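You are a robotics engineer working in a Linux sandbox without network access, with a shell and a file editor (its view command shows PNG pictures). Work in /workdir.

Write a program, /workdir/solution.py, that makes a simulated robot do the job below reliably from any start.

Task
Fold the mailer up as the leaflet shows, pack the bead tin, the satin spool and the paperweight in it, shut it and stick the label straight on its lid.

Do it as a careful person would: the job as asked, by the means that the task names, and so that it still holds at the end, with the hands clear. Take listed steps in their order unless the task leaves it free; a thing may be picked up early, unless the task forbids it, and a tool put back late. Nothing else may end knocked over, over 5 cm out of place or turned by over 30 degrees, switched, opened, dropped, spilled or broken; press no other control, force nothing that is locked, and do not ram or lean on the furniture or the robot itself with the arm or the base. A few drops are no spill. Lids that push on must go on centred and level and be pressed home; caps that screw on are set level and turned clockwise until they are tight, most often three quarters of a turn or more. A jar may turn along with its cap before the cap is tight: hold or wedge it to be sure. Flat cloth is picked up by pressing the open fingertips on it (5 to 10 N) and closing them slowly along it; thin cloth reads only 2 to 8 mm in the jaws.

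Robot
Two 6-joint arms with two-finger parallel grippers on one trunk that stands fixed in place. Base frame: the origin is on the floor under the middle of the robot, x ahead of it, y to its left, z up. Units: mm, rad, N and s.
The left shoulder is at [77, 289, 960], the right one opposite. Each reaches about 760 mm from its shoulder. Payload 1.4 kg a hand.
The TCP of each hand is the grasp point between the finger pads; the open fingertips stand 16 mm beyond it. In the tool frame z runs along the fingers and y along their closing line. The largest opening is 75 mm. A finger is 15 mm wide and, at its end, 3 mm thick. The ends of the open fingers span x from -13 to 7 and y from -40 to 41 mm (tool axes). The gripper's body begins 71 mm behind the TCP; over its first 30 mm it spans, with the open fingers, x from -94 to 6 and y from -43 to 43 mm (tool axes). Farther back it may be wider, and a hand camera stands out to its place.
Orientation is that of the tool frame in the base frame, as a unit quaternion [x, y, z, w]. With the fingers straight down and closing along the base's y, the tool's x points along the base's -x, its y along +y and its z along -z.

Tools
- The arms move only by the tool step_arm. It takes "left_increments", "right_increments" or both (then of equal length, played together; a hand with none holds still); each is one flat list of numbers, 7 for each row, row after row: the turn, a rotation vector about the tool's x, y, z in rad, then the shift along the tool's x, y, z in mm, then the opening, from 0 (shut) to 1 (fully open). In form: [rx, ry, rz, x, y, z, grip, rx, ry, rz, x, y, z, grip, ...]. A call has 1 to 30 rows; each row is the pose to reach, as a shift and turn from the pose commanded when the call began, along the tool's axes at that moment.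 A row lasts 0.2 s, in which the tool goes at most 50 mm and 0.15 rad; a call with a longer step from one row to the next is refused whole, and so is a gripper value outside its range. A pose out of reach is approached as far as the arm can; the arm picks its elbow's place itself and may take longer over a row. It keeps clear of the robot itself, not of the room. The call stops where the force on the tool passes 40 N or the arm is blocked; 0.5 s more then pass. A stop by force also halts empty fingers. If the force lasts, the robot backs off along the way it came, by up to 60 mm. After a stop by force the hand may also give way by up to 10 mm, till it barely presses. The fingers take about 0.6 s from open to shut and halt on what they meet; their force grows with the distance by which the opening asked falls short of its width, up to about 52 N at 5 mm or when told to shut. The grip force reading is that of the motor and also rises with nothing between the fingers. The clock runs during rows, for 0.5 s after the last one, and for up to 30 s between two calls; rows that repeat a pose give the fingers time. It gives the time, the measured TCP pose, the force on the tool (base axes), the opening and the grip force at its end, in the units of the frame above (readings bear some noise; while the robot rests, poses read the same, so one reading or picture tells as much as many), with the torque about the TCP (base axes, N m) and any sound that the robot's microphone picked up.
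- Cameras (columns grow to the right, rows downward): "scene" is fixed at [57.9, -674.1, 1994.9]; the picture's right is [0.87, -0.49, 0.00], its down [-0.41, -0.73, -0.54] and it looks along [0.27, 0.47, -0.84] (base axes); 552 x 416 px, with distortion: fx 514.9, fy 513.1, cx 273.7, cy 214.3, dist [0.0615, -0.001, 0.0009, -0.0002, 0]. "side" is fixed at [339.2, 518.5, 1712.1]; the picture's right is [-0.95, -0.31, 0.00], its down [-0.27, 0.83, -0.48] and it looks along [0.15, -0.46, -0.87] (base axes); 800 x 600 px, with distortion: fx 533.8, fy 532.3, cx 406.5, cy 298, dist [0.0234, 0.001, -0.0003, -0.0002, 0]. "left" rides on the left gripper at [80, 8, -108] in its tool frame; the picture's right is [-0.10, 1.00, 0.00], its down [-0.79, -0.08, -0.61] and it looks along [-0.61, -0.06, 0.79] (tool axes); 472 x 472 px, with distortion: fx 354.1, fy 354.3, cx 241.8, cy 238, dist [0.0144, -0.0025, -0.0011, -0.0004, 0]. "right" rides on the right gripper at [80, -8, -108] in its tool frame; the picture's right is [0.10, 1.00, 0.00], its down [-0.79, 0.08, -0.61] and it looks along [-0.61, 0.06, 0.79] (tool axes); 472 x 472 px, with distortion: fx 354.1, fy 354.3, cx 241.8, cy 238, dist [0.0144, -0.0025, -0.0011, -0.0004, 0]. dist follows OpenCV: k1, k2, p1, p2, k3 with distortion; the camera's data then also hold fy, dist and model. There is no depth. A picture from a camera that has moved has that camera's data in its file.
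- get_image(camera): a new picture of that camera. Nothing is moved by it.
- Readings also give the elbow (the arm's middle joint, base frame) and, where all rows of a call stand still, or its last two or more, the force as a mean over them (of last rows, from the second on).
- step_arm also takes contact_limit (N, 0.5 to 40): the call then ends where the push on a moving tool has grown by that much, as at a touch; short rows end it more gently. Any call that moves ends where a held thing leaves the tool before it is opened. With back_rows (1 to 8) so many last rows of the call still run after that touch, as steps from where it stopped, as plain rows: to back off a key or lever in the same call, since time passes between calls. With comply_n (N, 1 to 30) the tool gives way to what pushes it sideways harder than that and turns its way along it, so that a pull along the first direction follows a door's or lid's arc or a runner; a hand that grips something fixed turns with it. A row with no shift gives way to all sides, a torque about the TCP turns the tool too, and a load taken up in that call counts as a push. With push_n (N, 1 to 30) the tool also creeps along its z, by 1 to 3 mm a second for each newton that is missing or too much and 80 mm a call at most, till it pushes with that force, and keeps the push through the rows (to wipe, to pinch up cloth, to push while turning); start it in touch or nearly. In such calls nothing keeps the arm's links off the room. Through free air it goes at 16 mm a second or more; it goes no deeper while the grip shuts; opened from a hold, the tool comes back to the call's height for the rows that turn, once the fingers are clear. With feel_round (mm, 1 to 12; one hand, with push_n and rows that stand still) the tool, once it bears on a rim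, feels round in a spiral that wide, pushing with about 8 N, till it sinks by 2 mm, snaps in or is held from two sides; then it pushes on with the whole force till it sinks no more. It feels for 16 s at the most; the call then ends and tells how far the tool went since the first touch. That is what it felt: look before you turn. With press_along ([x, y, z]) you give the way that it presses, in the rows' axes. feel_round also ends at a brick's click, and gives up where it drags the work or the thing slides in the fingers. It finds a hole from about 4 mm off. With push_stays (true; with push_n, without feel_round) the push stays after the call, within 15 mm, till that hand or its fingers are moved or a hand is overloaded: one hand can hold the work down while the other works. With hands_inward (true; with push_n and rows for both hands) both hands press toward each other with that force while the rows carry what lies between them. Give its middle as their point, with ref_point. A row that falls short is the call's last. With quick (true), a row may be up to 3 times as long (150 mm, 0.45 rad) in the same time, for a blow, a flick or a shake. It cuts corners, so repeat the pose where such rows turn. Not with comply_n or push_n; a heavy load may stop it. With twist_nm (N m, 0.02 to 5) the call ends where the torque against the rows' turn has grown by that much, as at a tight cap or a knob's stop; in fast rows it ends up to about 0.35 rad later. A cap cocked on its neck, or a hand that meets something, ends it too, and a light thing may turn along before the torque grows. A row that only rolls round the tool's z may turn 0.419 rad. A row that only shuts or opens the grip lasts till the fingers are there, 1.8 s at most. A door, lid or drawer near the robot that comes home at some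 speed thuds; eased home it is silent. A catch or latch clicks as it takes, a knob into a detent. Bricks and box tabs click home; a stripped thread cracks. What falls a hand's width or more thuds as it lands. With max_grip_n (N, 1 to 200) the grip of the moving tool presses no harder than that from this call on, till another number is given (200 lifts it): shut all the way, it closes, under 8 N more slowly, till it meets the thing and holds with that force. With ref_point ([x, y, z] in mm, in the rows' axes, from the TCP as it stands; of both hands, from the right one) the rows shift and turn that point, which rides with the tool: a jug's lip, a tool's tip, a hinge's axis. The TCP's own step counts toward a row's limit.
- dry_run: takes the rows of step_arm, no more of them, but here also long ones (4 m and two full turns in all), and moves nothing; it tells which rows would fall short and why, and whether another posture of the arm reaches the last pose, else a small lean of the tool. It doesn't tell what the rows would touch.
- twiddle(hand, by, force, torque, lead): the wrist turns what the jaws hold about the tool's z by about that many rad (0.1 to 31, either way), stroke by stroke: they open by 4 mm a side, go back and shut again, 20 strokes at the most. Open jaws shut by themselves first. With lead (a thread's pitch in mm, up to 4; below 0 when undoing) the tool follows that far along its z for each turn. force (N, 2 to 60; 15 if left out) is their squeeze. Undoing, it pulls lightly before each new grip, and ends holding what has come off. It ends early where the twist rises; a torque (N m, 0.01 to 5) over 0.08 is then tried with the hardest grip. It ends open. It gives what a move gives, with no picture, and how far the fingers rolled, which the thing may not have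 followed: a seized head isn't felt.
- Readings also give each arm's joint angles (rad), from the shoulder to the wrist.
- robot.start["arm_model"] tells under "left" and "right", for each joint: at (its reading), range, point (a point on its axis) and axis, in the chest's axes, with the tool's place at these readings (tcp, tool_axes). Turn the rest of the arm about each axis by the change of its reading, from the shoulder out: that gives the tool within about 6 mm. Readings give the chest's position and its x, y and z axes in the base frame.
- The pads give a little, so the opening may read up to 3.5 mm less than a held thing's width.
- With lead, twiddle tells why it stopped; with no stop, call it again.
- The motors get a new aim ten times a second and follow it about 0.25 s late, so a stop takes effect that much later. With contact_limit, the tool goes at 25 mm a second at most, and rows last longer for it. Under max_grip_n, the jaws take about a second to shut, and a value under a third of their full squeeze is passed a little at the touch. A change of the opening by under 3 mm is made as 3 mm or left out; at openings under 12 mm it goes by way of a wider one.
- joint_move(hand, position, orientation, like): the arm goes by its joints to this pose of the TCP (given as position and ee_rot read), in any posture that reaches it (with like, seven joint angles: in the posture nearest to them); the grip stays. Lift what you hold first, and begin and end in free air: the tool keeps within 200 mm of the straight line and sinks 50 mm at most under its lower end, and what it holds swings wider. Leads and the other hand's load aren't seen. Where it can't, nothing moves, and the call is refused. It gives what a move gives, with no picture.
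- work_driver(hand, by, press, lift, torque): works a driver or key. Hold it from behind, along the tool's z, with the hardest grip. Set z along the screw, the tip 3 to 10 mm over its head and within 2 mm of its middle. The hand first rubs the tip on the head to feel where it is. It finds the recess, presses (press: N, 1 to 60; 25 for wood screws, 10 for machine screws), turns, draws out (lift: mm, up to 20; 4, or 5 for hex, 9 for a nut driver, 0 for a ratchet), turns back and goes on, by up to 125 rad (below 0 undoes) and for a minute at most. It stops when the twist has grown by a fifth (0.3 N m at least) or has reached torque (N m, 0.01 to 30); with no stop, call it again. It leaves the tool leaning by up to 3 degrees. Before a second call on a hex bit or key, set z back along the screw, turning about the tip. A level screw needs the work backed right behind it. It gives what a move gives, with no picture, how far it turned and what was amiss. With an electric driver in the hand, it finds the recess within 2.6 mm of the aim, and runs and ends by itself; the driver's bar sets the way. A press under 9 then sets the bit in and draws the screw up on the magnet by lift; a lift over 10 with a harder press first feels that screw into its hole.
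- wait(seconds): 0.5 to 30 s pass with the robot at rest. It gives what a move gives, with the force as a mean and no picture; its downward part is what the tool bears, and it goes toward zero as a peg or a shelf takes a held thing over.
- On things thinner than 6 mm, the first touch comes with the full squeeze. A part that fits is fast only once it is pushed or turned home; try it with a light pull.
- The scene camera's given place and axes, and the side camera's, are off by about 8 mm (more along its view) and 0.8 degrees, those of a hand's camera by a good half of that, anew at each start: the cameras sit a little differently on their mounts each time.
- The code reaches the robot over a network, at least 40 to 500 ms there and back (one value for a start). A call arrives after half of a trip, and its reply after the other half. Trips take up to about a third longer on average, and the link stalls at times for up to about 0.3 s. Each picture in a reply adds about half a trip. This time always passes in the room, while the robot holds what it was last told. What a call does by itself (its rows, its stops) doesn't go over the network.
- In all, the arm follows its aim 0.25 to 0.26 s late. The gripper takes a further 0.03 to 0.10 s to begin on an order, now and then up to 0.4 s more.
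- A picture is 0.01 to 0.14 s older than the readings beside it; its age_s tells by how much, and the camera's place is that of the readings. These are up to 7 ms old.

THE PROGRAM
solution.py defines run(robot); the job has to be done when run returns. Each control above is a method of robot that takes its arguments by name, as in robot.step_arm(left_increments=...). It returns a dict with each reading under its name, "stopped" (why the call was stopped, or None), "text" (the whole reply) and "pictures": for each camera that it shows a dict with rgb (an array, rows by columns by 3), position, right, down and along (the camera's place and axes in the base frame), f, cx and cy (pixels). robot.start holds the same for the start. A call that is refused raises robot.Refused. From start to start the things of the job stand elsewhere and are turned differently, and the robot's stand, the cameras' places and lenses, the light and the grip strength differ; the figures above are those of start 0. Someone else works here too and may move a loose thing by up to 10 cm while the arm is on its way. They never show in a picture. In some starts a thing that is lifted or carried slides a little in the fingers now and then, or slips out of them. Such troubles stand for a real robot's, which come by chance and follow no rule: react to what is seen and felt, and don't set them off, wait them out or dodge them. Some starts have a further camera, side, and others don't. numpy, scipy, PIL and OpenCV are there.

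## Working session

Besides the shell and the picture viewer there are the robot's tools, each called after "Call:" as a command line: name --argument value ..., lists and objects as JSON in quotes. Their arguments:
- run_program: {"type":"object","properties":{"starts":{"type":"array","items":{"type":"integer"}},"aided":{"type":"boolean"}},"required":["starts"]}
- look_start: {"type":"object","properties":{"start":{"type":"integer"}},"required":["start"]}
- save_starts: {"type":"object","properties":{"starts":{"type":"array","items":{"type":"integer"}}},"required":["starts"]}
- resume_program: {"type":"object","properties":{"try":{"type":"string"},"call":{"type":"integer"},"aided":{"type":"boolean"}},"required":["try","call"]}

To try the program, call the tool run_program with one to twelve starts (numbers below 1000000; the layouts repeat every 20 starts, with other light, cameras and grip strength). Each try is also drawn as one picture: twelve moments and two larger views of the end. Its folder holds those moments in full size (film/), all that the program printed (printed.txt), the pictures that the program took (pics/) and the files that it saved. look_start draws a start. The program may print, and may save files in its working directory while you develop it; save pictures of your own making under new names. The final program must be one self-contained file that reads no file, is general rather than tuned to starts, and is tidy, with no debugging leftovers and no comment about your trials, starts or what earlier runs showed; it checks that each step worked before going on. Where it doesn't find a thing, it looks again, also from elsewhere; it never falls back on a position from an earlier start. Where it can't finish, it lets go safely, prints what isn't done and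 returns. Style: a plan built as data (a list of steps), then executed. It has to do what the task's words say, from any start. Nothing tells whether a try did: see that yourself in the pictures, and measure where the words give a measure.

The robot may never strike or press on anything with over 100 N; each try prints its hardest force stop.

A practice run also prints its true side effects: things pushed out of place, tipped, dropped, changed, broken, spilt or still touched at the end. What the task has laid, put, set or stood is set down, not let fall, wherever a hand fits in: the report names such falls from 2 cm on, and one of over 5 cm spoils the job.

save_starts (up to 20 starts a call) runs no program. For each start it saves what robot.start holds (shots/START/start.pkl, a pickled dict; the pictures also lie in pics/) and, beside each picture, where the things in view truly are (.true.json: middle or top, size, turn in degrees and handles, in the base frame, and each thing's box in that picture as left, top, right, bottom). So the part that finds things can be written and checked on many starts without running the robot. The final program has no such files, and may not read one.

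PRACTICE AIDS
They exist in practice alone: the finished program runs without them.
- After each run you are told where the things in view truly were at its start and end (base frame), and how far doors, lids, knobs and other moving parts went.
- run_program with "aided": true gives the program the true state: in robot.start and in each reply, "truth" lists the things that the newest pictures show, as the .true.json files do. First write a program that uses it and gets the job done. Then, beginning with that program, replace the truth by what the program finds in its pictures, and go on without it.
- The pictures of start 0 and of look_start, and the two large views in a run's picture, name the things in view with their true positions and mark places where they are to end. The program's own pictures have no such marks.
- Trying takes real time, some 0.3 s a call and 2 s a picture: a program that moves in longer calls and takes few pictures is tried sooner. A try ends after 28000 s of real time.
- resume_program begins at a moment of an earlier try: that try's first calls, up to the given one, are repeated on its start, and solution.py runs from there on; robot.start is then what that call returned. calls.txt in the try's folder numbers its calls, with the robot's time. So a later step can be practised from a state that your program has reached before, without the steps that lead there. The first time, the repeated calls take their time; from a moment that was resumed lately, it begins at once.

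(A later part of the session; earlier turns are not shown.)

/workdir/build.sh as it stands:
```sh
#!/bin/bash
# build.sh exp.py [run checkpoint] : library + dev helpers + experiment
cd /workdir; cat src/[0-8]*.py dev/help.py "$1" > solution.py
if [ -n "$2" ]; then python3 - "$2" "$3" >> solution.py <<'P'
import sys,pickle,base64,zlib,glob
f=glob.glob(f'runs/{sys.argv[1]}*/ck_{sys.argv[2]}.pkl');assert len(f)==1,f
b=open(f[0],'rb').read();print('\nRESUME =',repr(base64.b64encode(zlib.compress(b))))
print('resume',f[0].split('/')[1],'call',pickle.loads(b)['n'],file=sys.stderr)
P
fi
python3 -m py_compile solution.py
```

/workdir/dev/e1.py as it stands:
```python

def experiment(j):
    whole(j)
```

```bash
cd /workdir; cat src/78_label.py src/80_plan.py src/90_run.py
```

```text
    # ------------------------------------------------------------ labelling

    def label_key(self):
        """How well, and in what Key, the left hand can take the label by its free end and lay it on the lid."""
        arm, lid = self.left, self.box * Pose((0, 0, WALL + CARD))
        grips = [Pose((-15 - 13 * cosd(pitch), 0, 13 * sind(pitch)), turn(Y, pitch - 90) @ hand(yaw) @ turn(Y, spin))
                 for pitch in (20, 27, 34, 41, 48) for yaw in (-90, 90) for spin in range(-60, 61, 15)]
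        rows, joints = self.key_rows(arm, [Key(lid * grip.shifted(d), 0) for d in ((-40, 0, 12), (0, 0, 0), (12, 0, 45), (12, 0, 85)) for grip in grips])
        later = np.min([100 * joints, *self.room(arm, rows, touching=LID_PANELS).values()], axis=0).reshape(4, -1).min(axis=0)
        later = np.minimum(later, 100 * arm.posture([self.items["label"] * grip.shifted((20, 0, 85)) for grip in grips])[1])
        options = [(arm, Key(self.items["label"] * grip, 56), -12 * grip.R[2, 2] + 8 * abs(grip.R[1, 2]) + 2 * max(0, 8 - room)) for grip, room in zip(grips, later)]
        return self.best_key(options, ["feeder"])[::2]

    def peel(self):
        """Pinch the label's free end and lift it off its feeder. Tells where the fingertips hold it."""
        self.find_feeder(self.cameras)
        arm, label, key = self.left, self.items["label"], self.label_key()[1]
        grip = label.inv() * key.pose
        key = self.reach(arm, key); show(self, 'at', arm); zoom(self, 'at', label.p)
        self.move(arm, 0.0, *[key.pose] * 6); show(self, 'shut', arm); zoom(self, 'shut', label.p)
        LOG('  held', label.inv()(arm.pose.p), grip.p, grip.R[:, 2])
        self.move(arm, key.pose.shifted(label.R @ vec(8, 0, 40)), key.pose.shifted(label.R @ vec(20, 0, 85)), step=4); show(self, 'up', arm); zoom(self, 'up', label.p)
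        return grip

    def dab_key(self, x, arms):
        """How well, by which hand and in what Key two fingertips can best bear on the lid."""
        keys = [(arm, Key(self.box * Pose((x, 0, WALL + CARD + 6 * abs(R[2, 0])), R), 30), 5 * (1 + R[2, 2]) + abs(yaw) / 30)
                for arm in arms for yaw in (-90, -45, 0, 45, 90) for lean in (0, 15, -15, 30, -30) for R in [hand(yaw) @ turn(Y, lean)]]
        return self.best_key(keys, ["lid"], None if len(arms) == 1 else [])

    def lay(self, grip):
        """Set the label's far end on the lid, let the rest down after it, and hold it there while the left hand lets go."""
        def at(a, up=0):
            return self.box * grip.shifted((60 - 60 * cosd(a), 0, WALL + CARD + up + 60 * sind(a)))

        arm, slope = self.left, np.degrees(np.arccos(abs(grip.R[2, 1]))) + 7
        arm.load = 55.0
        self.travel(arm, at(slope, 45))
        arm.load = 0.0
        self.move(arm, *[at(slope, 12)] * 2, step=5); show(self, 'over', arm); zoom(self, 'over', self.box((0, 0, 65)))
        off = at(slope, 12).p - arm.pose.p
        self.move(arm, *[at(a).shifted(off) for a in (*np.linspace(slope, 0, 5), 0)], step=3); show(self, 'lay', arm); zoom(self, 'lay', self.box((0, 0, 65)), 110, 'right', *self.fixed)
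        pin = self.dab_key(18, [self.right])[2]
        self.pin(self.right, pin, 8); show(self, 'pin', self.right); zoom(self, 'pin', self.box((0, 0, 65)))
        here = arm.goal
        self.move(arm, 14, *[here] * 4, *[here.shifted(self.box.R @ vec(-d, 0, 4 + d / 5)) for d in (15, 40)], step=3); show(self, 'out', arm); zoom(self, 'out', self.box((0, 0, 65)))
        self.leave(arm)
        self.unpin(self.right, pin)
        self.leave(self.right)
        self.done.add("label")

    def lay_label(self):
        return self.label_key()[0], lambda: self.lay(self.peel())

    def press_label(self):
        def dab():
            for x in (30, 0, -30):
                self.pin(arm, key.shifted(x * self.box.R[:, 0]), 10); show(self, 'dab', arm)
                self.unpin(arm, key)
            self.leave(arm); zoom(self, 'end', self.box((0, 0, 65)))
            self.done.add("label pressed")

        cost, arm, key = self.dab_key(0, self.arms)
        return cost, dab

    # ------------------------------------------------------------ working through the plan

    def near(self, place):
        if place is self.box:
            return True
        off = self.box.p - place.p
        return abs(off[0]) < 15 and abs(off[1]) < 45 and abs(wrap(self.box.yaw - place.yaw)) < 8

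    def attempt(self, step):
        """Slide the mailer to the first of the step's places that leaves the hands room, and do the step."""
        here, options, first = self.box, [], self.tries[step.name] // 2
        for i in range(len(step.places)):
            place = step.places[(first + i) % len(step.places)]
            place = here if place is HERE else self.free_place(*place)
            self.box = here if self.near(place) else place
            if all(self.box is not option[3] for option in options):
                options.append((*step.way(self), place, self.box))
                LOG('  option', place and place.p[:2], place and round(place.yaw), round(options[-1][0], 1))
            self.box = here
            if options[-1][0] <= step.fair:
                break
        cost, action, place, _ = min(options, key=lambda option: option[0])
        if not self.near(place):
            for _ in range(3):
                if not self.near(place):
                    self.shift(place)
            cost, action = step.way(self)
        if cost > 60:
            raise Failed("the hands have no room for it")
        action()

    def work(self, steps):
        """Do each step till it is seen to be done, having made good what it needs."""
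        for step in steps:
            while not step.done(self, self.tries[step.name]):
                if self.tries[step.name] >= step.tries:
                    raise Unfinished(f"could not {step.name}")
                self.work(step.needs)
                LOG('##', step.name, self.tries[step.name], 'call', self.robot.n)
                try:
                    self.attempt(step)
                except (Failed, self.robot.Refused) as trouble:
                    print(f"{step.name}: {trouble}"); LOG('!! ', step.name, trouble)
                    self.let_go()
                self.tries[step.name] += 1
                if "set up" in self.done:
                    self.look()

    def rolled(self, side):
        return self.angles[side + " wall top"] + self.angles[side + " inner wall"]

    def locked(self, side):
        return self.angles[side + " outer wall"] >= 82 and self.rolled(side) >= 165


# ---------------------------------------------------------------- the plan

HERE = None
# done(job, tries) tells whether the step has worked; way(job) gives how tight it is and the action. places are those
# (x, y, yaw) that the mailer may be slid to for it, fair is the tightness at which a place is taken without more ado.
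Step = namedtuple("Step", "name done way places fair needs tries", defaults=([HERE], 12, (), 5))

ASKEW = [(370, 40, -25), (345, 40, -25), (400, 40, 0), (370, 40, 25)]
EARS = {"right back": [HERE, (390, 160, -10), (400, 120, 0), (375, 100, -18)], "left back": [HERE, (400, 40, 20), (385, 20, 10), (400, 100, 28)],
        "right front": [HERE, (400, 120, 15), (385, 120, 0)], "left front": [HERE, (400, 40, 0), (385, 40, -12)]}
SQUARE = {"right": [(397, 200, -10), (408, 160, -10), (385, 200, 5), (410, 60, -15), (390, 0, 20), (372, -40, 20), (400, 120, 20)],
          "left": [(380, 60, -20), (385, 160, -10), (395, 0, -20), (380, -50, -24), (400, -100, 12), (405, -40, 18), (360, 100, -20)]}
NEAR = [(360, 40, 0), (380, 40, -12), (380, 40, 12)]
PACKING = [(360, 70, -28), (345, 40, -35), (375, 40, -15)]
LABELLING = [(385, 100, -25), (385, 100, -40), (385, 100, 0), (385, 100, 20)]


def bent(panel, angle):
    """Card springs back, so a little less is asked for after each try."""
    return lambda job, tries: job.angles[panel] >= angle - 2 * tries


def noted(what):
    return lambda job, tries: what in job.done


def ear_steps(*sides):
    """A back ear takes two strokes: the hand is beside its wing in the first, and in front of it in the second."""
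    strokes = {"back": [("start", 28, 88), ("fold in", 80, 150)], "front": [("fold in", 80, 150)]}
    return [Step(f"{verb} the {ear} ear", bent(ear + " ear", rest), partial(Job.fold_ear, ear=ear + " ear", peak=peak), EARS[ear], 11)
            for end in strokes for side in sides for ear in [f"{side} {end}"] for verb, rest, peak in strokes[end]]


def side_steps(side):
    places = SQUARE[side]
    start = Step(f"crease the {side} side", lambda job, tries: job.rolled(side) >= 25 - tries, partial(Job.start_side, side=side), [HERE, *places], 15)
    walls = [Step("square the back wall", bent("back wall", 86), Job.raise_back, [HERE, *places, *ASKEW], 20, tries=7),
             Step("square the front wall", bent("front wall", 86), Job.raise_front, [HERE, *places, *ASKEW], 14, tries=7)]
    wing = Step(f"straighten the {side} wing", lambda job, tries: job.angles[side + " lid wing"] <= 10 + 3 * tries,
                partial(Job.straighten_wing, side=side), [HERE, *NEAR], 20)
    roll = Step(f"roll the {side} side", lambda job, tries: job.locked(side), partial(Job.roll_side, side=side), places, 10,
                [start, *ear_steps(side), wing, *walls])
    click = Step(f"lock the {side} tabs", lambda job, tries: job.locked(side) and (side + " tabs" in job.done or tries >= 3),
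                 partial(Job.pinch_side, side=side), [HERE, *places], 14, [roll])
    return [roll, click, Step(f"seat the {side} tabs", lambda job, tries: job.locked(side) and side + " seated" in job.done,
                              partial(Job.seat, side=side), [HERE, *places], 14, [roll, click])]


FLAPS = [Step("fold the tuck flap", bent("tuck", 62), Job.fold_tuck, NEAR, 30),
         *[Step(f"fold the {side} wing", bent(side + " lid wing", 88), partial(Job.fold_wing, side=side), NEAR, 20) for side in SIDES]]
SWING = Step("swing the lid down", lambda job, tries: job.angles["lid"] >= 62, Job.shut, LABELLING, 14, FLAPS)
PLAN = [Step("find the things", noted("set up"), Job.set_up, tries=3),
        Step("start the back wall", bent("back wall", 22), partial(Job.start_wall, end="back"), ASKEW),
        Step("start the front wall", bent("front wall", 30), partial(Job.start_wall, end="front"), ASKEW),
        Step("lift the front wall", bent("front wall", 70), Job.raise_front, ASKEW),
        Step("lift the back wall", bent("back wall", 52), Job.lift_back, ASKEW),
        Step("raise the back wall", bent("back wall", 86), Job.raise_back, ASKEW),
        Step("raise the front wall", bent("front wall", 86), Job.raise_front, ASKEW),
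        *ear_steps("right", "left"), *side_steps("right"), *side_steps("left"),
        *[Step(f"pack the {name}", noted(name), partial(Job.pack, name=name, y=y, layer=layer), PACKING, 20)
          for name, y, layer in (("paperweight", 33, 0), ("satin spool", -33, 0), ("bead tin", 33, 1))],
        *FLAPS,
        SWING,
        Step("press the lid home", lambda job, tries: job.angles["lid"] >= 82 and "lid" in job.done, Job.press_lid, [HERE, *LABELLING], 14, [SWING]),
        Step("lay the label on the lid", noted("label"), Job.lay_label, LABELLING, 24),
        Step("press the label on", noted("label pressed"), Job.press_label)]


def run(robot):
    job = Job(robot)
    for i, step in enumerate(PLAN):
        try:
            job.work([step])
        except (Unfinished, Failed, robot.Refused) as trouble:
            job.let_go()
            print(f"Stopped: {trouble}. Not done: {'; '.join(step.name for step in PLAN[i:])}.")
            return
    print("The mailer is folded, packed, shut and labelled.")
```

```bash
cd /workdir; export OMP_NUM_THREADS=1 OPENBLAS_NUM_THREADS=1; ./build.sh dev/e1.py; (MD=/tmp/mock0 python3 dev/mock.py 0 > /tmp/m0.out 2>&1 &) ; (MD=/tmp/mock9 python3 dev/mock.py 9 > /tmp/m9.out 2>&1 &) ; cat src/10_geom.py src/20_arm.py src/30_blank.py
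```

```text
"""Fold the mailer, pack it, shut it and label it.

Units are mm, degrees (for card and hand angles) and rad (for joints). The flat blank serves as the target by which
both arms and all cameras are calibrated; from then on poses are those of the true fingertips.
"""
import copy
import re
from collections import Counter, namedtuple
from contextlib import suppress
from functools import cache, partial
from itertools import product

import cv2
import numpy as np
from scipy.ndimage import map_coordinates
from scipy.optimize import least_squares
from scipy.spatial.distance import cdist
from scipy.spatial.transform import Rotation

TABLE = 740.0                       # height of the table's top
X, Y, Z = np.eye(3)


class Failed(Exception):
    """A step did not do what it should."""


class Unfinished(Exception):
    """The job cannot be taken further."""


class Slipped(Failed):
    """What the fingers held has left them."""


# ---------------------------------------------------------------- geometry

def vec(*v):
    return np.array(v, float)


def unit(v):
    return v / (np.linalg.norm(v, axis=-1, keepdims=True) + 1e-12)


def turn(axis, degrees):
    return exp_rot(np.radians(degrees) * unit(np.asarray(axis, float)))


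def exp_rot(v):
    return cv2.Rodrigues(np.array(v, float))[0]


def log_rot(R):
    return Rotation.from_matrix(R).as_rotvec()


def sind(a):
    return np.sin(np.radians(a))


def cosd(a):
    return np.cos(np.radians(a))


def wrap(degrees, period=360.0):
    return (degrees + period / 2) % period - period / 2


class Pose:
    """A rigid placement: pose(points) maps points out of it, a * b chains two."""

    def __init__(self, p=(0, 0, 0), R=np.eye(3)):
        self.p, self.R = np.array(p, float), np.array(R, float)

    def __call__(self, points):
        return np.asarray(points, float) @ self.R.T + self.p

    def __mul__(self, other):
        return Pose(self(other.p), self.R @ other.R)

    def inv(self):
        return Pose(-self.R.T @ self.p, self.R.T)

    def shifted(self, d):
        return Pose(self.p + d, self.R)

    def towards(self, other, t):
        return Pose(self.p + (other.p - self.p) * t, self.R @ exp_rot(log_rot(self.R.T @ other.R) * t))

    @property
    def yaw(self):
        return np.degrees(np.arctan2(self.R[1, 0], self.R[0, 0]))


def flat(x, y, yaw, z=TABLE):
    return Pose((x, y, z), turn(Z, yaw))


def hinge(point, axis, degrees):
    R = turn(axis, degrees)
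    return Pose(point - R @ point, R)


def hand(yaw=0.0, lean=0.0, towards=0.0):
    """Fingers down and turned by yaw (at 0 the camera looks along x), then leant so that they point to a bearing."""
    return turn(turn(Z, towards) @ -Y, lean) @ turn(Z, yaw) @ np.diag([-1.0, 1.0, -1.0])


# ---------------------------------------------------------------- arms

TIP = vec(0, 0, 16)                 # the fingertips, from the TCP
PAD = vec(0, 0, -11)                # where the pads bear, from the fingertips
OPENING = 75.0
PINS = 60.0, 32.0                   # the openings of a hand that holds the mailer down
STICTION = vec(2, 6, 4, 4, 4, 4) / 1000       # how far each joint stays behind its aim
STIFFNESS = vec(75, 75, 72, 15.5, 11, 10) * 1000    # of the motors, in N mm a rad
FLEX = vec(2, 0.8, 2.2, 5, 9, 10) / 1e6             # of the links, which the readings don't show, in rad a N mm
BACKLASH = vec(2, 1, 0, 0, 0.3, 0.3) / 1000   # how far each link stays behind its motor
# What is calibrated, as (expected value, spread): joint zeros; turn and shift of the camera's mount; turn and shift of
# the arm's foot; give of the joints under the arm's weight.
ARM_PRIOR = np.array([(0, .03)] * 3 + [(0, .07)] * 3 + [(0, .005)] * 3 + [(0, 3.5)] * 3 + [(0, .01), (-.015, .015), (0, .03)]
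                     + [(0, 20)] * 3 + [(.006, .005), (.025, .012), (.13, .05), (.22, .08)]).T


class Press:
    """A force that the hand is to exert at a point given from the fingertips, in the hand's axes."""

    def __init__(self, force=(0, 0, 0), at=(0, 0, 0), torque=(0, 0, 0)):
        self.force, self.at, self.torque = np.array([force, at, torque], float)

    def wrench(self, pose):
        return np.r_[self.force, np.cross(pose.R @ self.at, self.force) + self.torque]


class Key:
    """One moment of a stroke: the fingertips' pose and opening, what they press with, the panels' angles then, and
    by how many degrees the touch is aslant to the way that the panel goes."""

    def __init__(self, pose, opening, press=Press(), angles=None, slant=0.0):
        self.pose, self.opening, self.press, self.angles, self.slant = pose, opening, press, angles, slant
        self.holds = False          # whether the fingertip must be found to hold an edge here
        self.pinch = False          # whether the fingers are to shut here
        self.firm = False           # whether the fingertips must have got here before they go on
        self.peak = False           # whether the stroke has done its work here

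    def shifted(self, d):
        return Key(self.pose.shifted(d), self.opening, angles=self.angles)

    def aimed(self, off):
        return Key(self.pose.shifted(off), self.opening, self.press, self.angles)

    def backed(self, distance):
        return self.shifted(-distance * self.pose.R[:, 2])


class Arm:
    """Kinematics of one arm, as its motors read them and as they truly are."""

    def __init__(self, start, name):
        model = start["arm_model"][name]
        chest = Pose(start["chest position"], np.array(start["chest axes"]).T)
        self.name, self.side = name, 1 if name == "left" else -1
        self.joints = [i for i, a in enumerate(model["axis"]) if np.any(a)]
        self.zero, self.limits = np.array(model["at"])[self.joints], np.array(model["range"])[self.joints]
        self.limits[2, 0] = max(self.limits[2, 0], 0.3)      # the elbow is never to be straight
        self.points = chest(model["point"])[self.joints]
        self.axes = unit(np.array(model["axis"])[self.joints] @ chest.R.T)
        self.cross = np.array([np.cross(np.eye(3), a) for a in self.axes])
        self.tool = chest * Pose(model["tcp"], Rotation.from_matrix(np.array(model["tool_axes"]).T).as_matrix())
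        self.mount = self.tool.inv() * Camera(start["pictures"][name]).pose
        self.errors = ARM_PRIOR[0].copy()
        self.q = self.zero.copy()           # as last read
        self.aim = self.zero.copy()         # where the joints should be
        self.sent = self.tool               # the pose last commanded
        self.drift = np.zeros(6)            # which way each joint last went, -1 to 1
        self.grip = 1.0
        self.astray = False                 # whether a stop has left the commanded pose in doubt
        self.load = 0.0                     # the radius of what the fingers carry
        self.wrench = np.zeros(6)           # the force and torque that the hand is told to exert

    def chain(self, q):
        """TCP place and axes, joint places and joint axes, for any array of joint readings."""
        R, t = np.eye(3), np.zeros(3)
        points, axes = np.empty(q.shape + (3,)), np.empty(q.shape + (3,))
        d = (q - self.zero)[..., None, None]
        turns = np.eye(3) + np.sin(d) * self.cross + (1 - np.cos(d)) * (self.cross @ self.cross)
        for j in range(6):
            points[..., j, :], axes[..., j, :] = R @ self.points[j] + t, R @ self.axes[j]
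            R = R @ turns[..., j, :, :]
            t = points[..., j, :] - R @ self.points[j]
        return R @ self.tool.p + t, R @ self.tool.R, points, axes

    def true_chain(self, q, drift=0.0, errors=None):
        """The same for the true arm, with the fingertips' place for the TCP's."""
        e = self.errors if errors is None else errors
        p, R, points, axes = self.chain(q)
        load = np.zeros(q.shape)
        for centre, last, mass in ((points[..., 2, :], 2, 1.5), (points[..., 3, :], 3, 1.2), (p - R @ vec(44, 0, 110), 5, 1)):
            arm = centre[..., None, :] - points[..., :last, :]
            load[..., :last] += mass * (arm[..., 0] * axes[..., :last, 1] - arm[..., 1] * axes[..., :last, 0]) / 1000
        p, R, points, axes = self.chain(q + e[:6] + load * np.r_[0, e[18:22], 0] - drift * BACKLASH)
        foot, about = exp_rot(e[12:15]), vec(380, 100, TABLE)
        shift = about - foot @ about + e[15:18]
        return (p + R @ TIP) @ foot.T + shift, foot @ R, points @ foot.T + shift, axes @ foot.T

    def true_mount(self, errors=None):
        """The camera, from the fingertips."""
        e = self.errors if errors is None else errors
        return Pose(self.mount.p + e[9:12] - TIP, exp_rot(e[6:9]) @ self.mount.R)

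    def torques(self, q, wrench):
        tip, _, points, axes = self.true_chain(q)
        return (np.cross(axes, tip[..., None, :] - points) * wrench[..., None, :3] + axes * wrench[..., None, 3:]).sum(axis=-1)

    def give(self, q, wrench):
        """How far the joints' aims must lead for the hand to exert this."""
        return self.torques(q, wrench) * (1 / STIFFNESS + FLEX)

    @property
    def pose(self):
        return Pose(*self.true_chain(self.q - FLEX * self.torques(self.q, self.wrench), self.drift)[:2])

    @property
    def felt(self):
        """The force that the fingertips exert, from how far the joints are behind their aims."""
        torques = (self.aim + self.give(self.aim, self.wrench) - self.q) * STIFFNESS
        levers = self.torques(self.q, np.eye(6)[:3]).T
        weights = 1 / (STICTION * STIFFNESS + 0.1 * np.abs(torques))
        return np.linalg.lstsq(levers * weights[:, None], torques * weights, rcond=None)[0]

    @property
    def goal(self):
        return Pose(*self.true_chain(self.aim)[:2])

    def solve(self, poses, q=None):
        """Joint readings that bring the fingertips to these poses, and how far each is from the joints' ends."""
        p, R = np.array([a.p for a in poses]), np.array([a.R for a in poses])
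        q = np.broadcast_to(self.aim if q is None else q, (len(poses), 6)).copy()
        size, busy = np.full(len(q), np.inf), np.arange(len(q))
        for _ in range(40):
            at, axes_at, points, axes = self.true_chain(q[busy])
            miss = np.c_[(p[busy] - at) / 200, log_rot(R[busy] @ axes_at.swapaxes(1, 2))]
            before, size[busy] = size[busy], np.linalg.norm(miss, axis=1)
            J = np.concatenate([np.cross(axes, at[:, None] - points) / 200, axes], axis=2)
            damping = (1e-4 + 0.05 * size[busy])[:, None, None] * np.eye(6)
            step = np.linalg.solve(J @ J.swapaxes(1, 2) + damping, J @ miss[..., None])[..., 0]
            q[busy] += step / np.maximum(1, np.abs(step).max(axis=1, keepdims=True) / 0.4)
            busy = busy[(size[busy] > 2e-4) & (size[busy] < 0.97 * before)]
            if not len(busy):
                break
        room = np.minimum(q - self.limits[:, 0], self.limits[:, 1] - q)
        return q, np.where(size < 2e-3, room.min(axis=1), -1.0)

    def posture(self, poses):
        """Solve from the arm's usual posture, turned towards each pose."""
        d = np.array([a.p for a in poses]) - self.points[0]
        q = np.tile(vec(0, 0.7, 1.4, 0.9, 1.57, 0), (len(poses), 1))
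        q[:, 0] = np.arctan2(d[:, 1], d[:, 0]) * self.axes[0, 2]
        return self.solve(poses, q)

    def nearest(self, pose, q):
        """Joint readings, off their ends, that bring the fingertips to a pose with the hand leaning as little as may be."""
        def miss(q):
            p, R = self.true_chain(q)[:2]
            return np.r_[p - pose.p, 40 * log_rot(pose.R @ R.T)]

        bounds = (self.limits + (0.04, -0.04)).T
        fit = least_squares(miss, np.clip(q, *bounds), bounds=bounds)
        if np.linalg.norm(fit.fun) > 10:
            raise Failed(f"the {self.name} hand cannot reach {pose.p.round()}")
        return fit.x

    def line(self, *stops, step=30.0, swing=7.0):
        """Rows along straight lines. A stop is a pose, or else an opening in mm or a Press for the poses after it."""
        poses, grips, wrenches, last, grip, wrench, press = [], [], [], self.goal, self.grip, self.wrench, None
        for stop in stops:
            if isinstance(stop, Press):
                press = stop
            elif not isinstance(stop, Pose):
                grip = min(1.0, stop / OPENING)
            else:
                after = wrench if press is None else press.wrench(stop)
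                angle = np.degrees(np.linalg.norm(log_rot(last.R.T @ stop.R)))
                n = int(np.ceil(max(np.linalg.norm(stop.p - last.p) / step, angle / swing, np.abs(after - wrench)[:3].max() / 4, 1e-3)))
                poses += [last.towards(stop, (i + 1) / n) for i in range(n)]
                grips += [grip] * n
                wrenches += list(np.linspace(wrench, after, n + 1)[1:])
                last, wrench = stop, after
        q, room = self.posture(poses)
        for i in np.nonzero(room < 0.04)[0]:
            q[i] = self.nearest(poses[i], q[i - 1] if i else self.aim)
        return list(zip(q, grips, wrenches))

    def sweep(self, pose, opening=None):
        """Rows that turn the joints evenly to a pose."""
        (q,), (room,) = self.posture([pose])
        return self.sweep_joints(q if room > 0.04 else self.nearest(pose, q), opening=opening)

    def sweep_joints(self, *stops, opening=None, pace=0.075):
        """Rows that turn the joints evenly through these readings, easing off and in. The opening changes on the way."""
        grip, path = self.grip if opening is None else min(1.0, opening / OPENING), np.array([self.aim, *stops])
        gone = np.r_[0, np.cumsum((np.abs(np.diff(path, axis=0)) * vec(1, 1, 1, 0.8, 0.8, 0.7)).max(axis=1) + 1e-6)]
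        t = np.linspace(0, 1, 4 + int(gone[-1] / pace))[1:]
        way = np.transpose([np.interp(t * t * (3 - 2 * t) * gone[-1], gone, j) for j in path.T])
        return [(q, grip if share > 0.45 else self.grip, np.zeros(6)) for q, share in zip(way, t)]

    def commands(self, rows):
        """The TCP poses to send for these rows: ahead of their aims by what the joints stick and give."""
        out, aim, drift, last = [], self.aim, self.drift, self.sent
        for q, grip, wrench in rows:
            drift = np.clip(drift + (q - aim) / 0.002, -1, 1)
            pose = Pose(*self.chain(np.clip(q + drift * STICTION + self.give(q, wrench), *(self.limits + (0.015, -0.015)).T))[:2])
            n = int(max(np.linalg.norm(pose.p - last.p) / 48, np.linalg.norm(log_rot(last.R.T @ pose.R)) / 0.145)) + 1
            out += [(last.towards(pose, (i + 1) / n), grip, q, drift, wrench) for i in range(n)]
            aim, last = q, pose
        return out


class Machine:
    """The robot: plays rows on both arms and keeps their state."""

    def __init__(self, robot):
        self.robot, self.reply, self.clicks = robot, robot.start, 0
        self.left, self.right = self.arms = [Arm(robot.start, name) for name in ("left", "right")]
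        self.read(robot.start)

    def read(self, reply):
        self.reply = reply
        for arm in self.arms:
            tcp = Pose(reply[arm.name + "_position"], Rotation.from_quat(reply[arm.name + "_ee_rot"]).as_matrix())
            arm.q = np.array(reply[arm.name + "_joint angles"])[arm.joints]
            p, R, points, axes = arm.chain(arm.q)
            J = np.c_[np.cross(axes, p - points) / 0.1, axes / 0.001].T
            miss = np.r_[(tcp.p - p) / 0.1, log_rot(tcp.R @ R.T) / 0.001]
            arm.q += np.linalg.solve(J.T @ J + np.eye(6) / 0.001 ** 2, J.T @ miss)
            arm.tcp, arm.opening, arm.squeeze = tcp, reply[arm.name + "_opening"], reply[arm.name + "_finger_force"]

    def play(self, rows, **options):
        """Play {arm: rows} together; the shorter list waits at its end."""
        plans = {arm: arm.commands(r) for arm, r in rows.items()}
        count = max(map(len, plans.values()))
        for first in range(0, count, 30):
            args = {}
            for arm, plan in plans.items():
                part = (plan + plan[-1:] * count)[first:min(count, first + 30)]
                steps = [(arm.sent.inv() * pose, grip) for pose, grip, *_ in part]
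                args[arm.name + "_increments"] = [float(v) for s, grip in steps for v in (*log_rot(s.R), *s.p, grip)]
                arm.sent, arm.grip, arm.aim, arm.drift, arm.wrench = part[-1]
            self.read(self.robot.step_arm(**args, **options))
            short = re.search(r"out of reach.*?row (\d+)", self.reply["text"])
            self.clicks += self.reply["text"].partition("heard:")[2].split("\n")[0].count("click")
            if self.reply["stopped"] or short:
                for arm, plan in plans.items():
                    arm.sent, arm.aim, arm.wrench, arm.astray = arm.tcp, arm.q.copy(), np.zeros(6), True
                    if not self.reply["stopped"]:
                        arm.sent, arm.grip, arm.aim, arm.drift, arm.wrench = plan[min(len(plan) - 1, max(0, first + int(short[1]) - 2))]
                if "held thing left" in str(self.reply["stopped"]):
                    raise Slipped(self.reply["stopped"])
                raise Failed(f"the arm stopped short: {self.reply['stopped'] or 'out of reach'}")

    def move(self, arm, *stops, step=30.0, swing=7.0, **options):
        self.play({arm: arm.line(*stops, step=step, swing=swing)}, **options)

    def press_on(self, arm, *stops, **options):
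        """A move in which what the fingers touch may leave them."""
        with suppress(Slipped):
            self.move(arm, *stops, **options)

    def regain(self, arm):
        """After a stop, make sure of the pose that is commanded."""
        if arm.astray:
            pose = Pose(*arm.chain(np.clip(arm.q, *(arm.limits + (0.05, -0.05)).T))[:2])
            self.read(self.robot.joint_move(hand=arm.name, position=pose.p.tolist(), like=list(self.reply[arm.name + "_joint angles"]),
                                            orientation=Rotation.from_matrix(pose.R).as_quat().tolist()))
            arm.sent, arm.aim, arm.astray = pose, arm.q.copy(), False; LOG('  resync', arm.tcp.p - arm.sent.p)

    def settle(self):
        """Wait till the arms, in free air, have stopped swinging."""
        for arm in self.arms:
            with suppress(self.robot.Refused):
                self.regain(arm)
        for _ in range(5):
            before = np.array([arm.q for arm in self.arms])
            self.read(self.robot.wait(seconds=0.6))
            if np.abs(before - [arm.q for arm in self.arms]).max() < 0.0015:
                break

    def picture(self, name):
        return Camera(self.robot.get_image(camera=name)["pictures"][name])


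# ---------------------------------------------------------------- the mailer
# Its frame: the origin is under the middle of the floor, x points to the lid, y to the left.

CARD = 2.2
HALF_X, HALF_Y, WALL, LID = 54.0, 88.3, 63.0, 104.5
EAR_Y, WING_Y, ROLL = 84.7, 76.5, 6.7
# Cut edges of the left half of the flat blank, with the card on their right.
CUTS = [[(-106.6, 0), (-108, 5.4), (-112, 9.4), (-117.4, 10.8), (-117.4, 86)],
        [(-115, 89), (-114, 108.6), (-99.1, 135.1), (-61, 135.1)], [(-55.8, 137), (-55.8, 151)],
        [(-51.6, 160), (-48.6, 219.4), (-41, 219.4)], [(-15, 219.4), (15, 219.4)], [(41, 219.4), (48.6, 219.4), (51.6, 160)],
        [(55.8, 151), (55.8, 137)], [(61, 135.1), (99.1, 135.1), (114, 108.6), (115, 92)],
        [(122.2, 92), (129.4, 103), (138.7, 113), (162.8, 131), (196.1, 131), (214.9, 78.2)],
        [(226, 72.8), (265, 72.5), (278.5, 58), (278.5, 0)]]
SLOTS = [[(x, 79.9), (x + 21.1, 79.9), (x + 21.1, 83.5), (x, 83.5), (x, 79.9)] for x in (17.7, -38.8)]


def edge_points(lines, spacing=3.0):
    """Points on the top face along these cuts and their mirror images, with the cuts' directions and outward normals."""
    points, along = [], []
    for line in lines:
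        for a, b in zip(np.array(line), np.array(line)[1:]):
            n = max(1, int(np.linalg.norm(b - a) / spacing))
            points += [(*(a + (b - a) * (i + 1) / (n + 1)), CARD) for i in range(n)]
            along += [(*unit(b - a), 0)] * n
    return [np.vstack([v, v * vec(1, -1, 1)]) for v in (np.array(points), np.array(along), np.cross(Z, along))]


FLAT_EDGES = edge_points(CUTS + SLOTS)


def flat_edges(camera, blank, reach):
    """The flat blank's edges that a picture shows: points in the blank's frame, pixels and normals."""
    points, along, outward = FLAT_EDGES
    heights, pixels, normals = camera.steps(camera.pink, blank(points), along @ blank.R.T, outward @ blank.R.T, reach)
    return [values[heights > 0.2] for values in (points, pixels, normals)]


def place_camera(camera, blank, seeds, reaches, spread=(0.04, 8.0)):
    """Move a camera till the flat blank's outline fits its picture: (share of the edges that fit, camera, edges)."""
    def moved(v):
        return camera.at(camera.pose * Pose(v[3:] * spread[1], exp_rot(v[:3] * spread[0])))

    fits = []
    for v in seeds:
        for reach in reaches:
            points, pixels, normals = flat_edges(moved(v), blank, reach)
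            fit = least_squares(lambda v: np.r_[((moved(v).project(blank(points)) - pixels) * normals).sum(axis=1),
                                                v * min(1, reach / 12)], v, loss="cauchy", f_scale=reach / 5, max_nfev=6)
            v = fit.x
        good = np.abs(fit.fun[:-6]) < 1.2
        in_view = np.sum(moved(v).sample(camera.free, blank(FLAT_EDGES[0])[None]) > 0)
        fits.append((good.sum() / max(in_view, 120), moved(v), (points[good], pixels[good], normals[good])))
        if fits[-1][0] > 0.85:
            break
    return max(fits, key=lambda fit: fit[0])


# ---------------------------------------------------------------- calibration

FINGER_ENDS = np.array([(6, -39, -1.0), (6, 39, -1.0)])      # the open fingers' corners that a hand's camera sees


def finger_ends(cameras, mount):
    """The pixels of the open fingers' ends, from what stays dark in all of a hand's pictures."""
    grey = np.percentile([c.rgb.max(axis=2) / np.median(c.rgb[:150].max(axis=2)) for c in cameras], 65, axis=0)
    ends = []
    for u0, v0 in cameras[0].at(mount).project(FINGER_ENDS).round().astype(int):
        window = grey[v0 - 45:v0 + 50, u0 - 40:u0 + 40]
        dark, light = np.percentile(window, 4), np.median(window[:6])
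        _, labels, stats, _ = cv2.connectedComponentsWithStats((window < (dark + light) / 2).astype(np.uint8))
        finger = max(set(labels[-1]) - {0}, key=lambda i: stats[i, 4])
        top = stats[finger, 1]
        u = int(round(np.nonzero(labels[top:top + 4] == finger)[1].mean()))
        end = window[top - 4:top + 5, u - 8:u + 9]
        cover = np.clip((np.median(end[:2]) - end) / (np.median(end[:2]) - end[-1].min()), 0, 1)
        cover[cover < 0.15] = 0
        ends.append((u0 - 40 + u + (cover[:8] * np.arange(-8, 9)).sum() / cover[:8].sum(),
                     v0 - 45 + top + 4.5 - cover[:, 7:10].mean(axis=1).sum()))
    return np.array(ends)


def fit_arm(arm, views, blank, ends=None):
    """Set the arm's errors so that its views of the blank, and of its own fingers, fit. Gives the misfit in pixels."""
    q, drift = np.array([v[0] for v in views]), np.array([v[1] for v in views])

    def misfit(u):
        errors = ARM_PRIOR[0] + u * ARM_PRIOR[1]
        mount, out = arm.true_mount(errors), [u]
        for p, R, (_, _, camera, (points, pixels, normals)) in zip(*arm.true_chain(q, drift, errors)[:2], views):
            out.append(((camera.at(Pose(p, R) * mount).project(blank(points[::3])) - pixels[::3]) * normals[::3]).sum(axis=1) / 3)
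        if ends is not None:
            out.append((views[0][2].at(mount).project(FINGER_ENDS) - ends).ravel() / 0.15)
        return np.concatenate(out)

    fit = least_squares(misfit, (arm.errors - ARM_PRIOR[0]) / ARM_PRIOR[1], max_nfev=10)
    arm.errors = ARM_PRIOR[0] + fit.x * ARM_PRIOR[1]
    return 3 * np.sqrt(np.mean(fit.fun[len(arm.errors):] ** 2))
```

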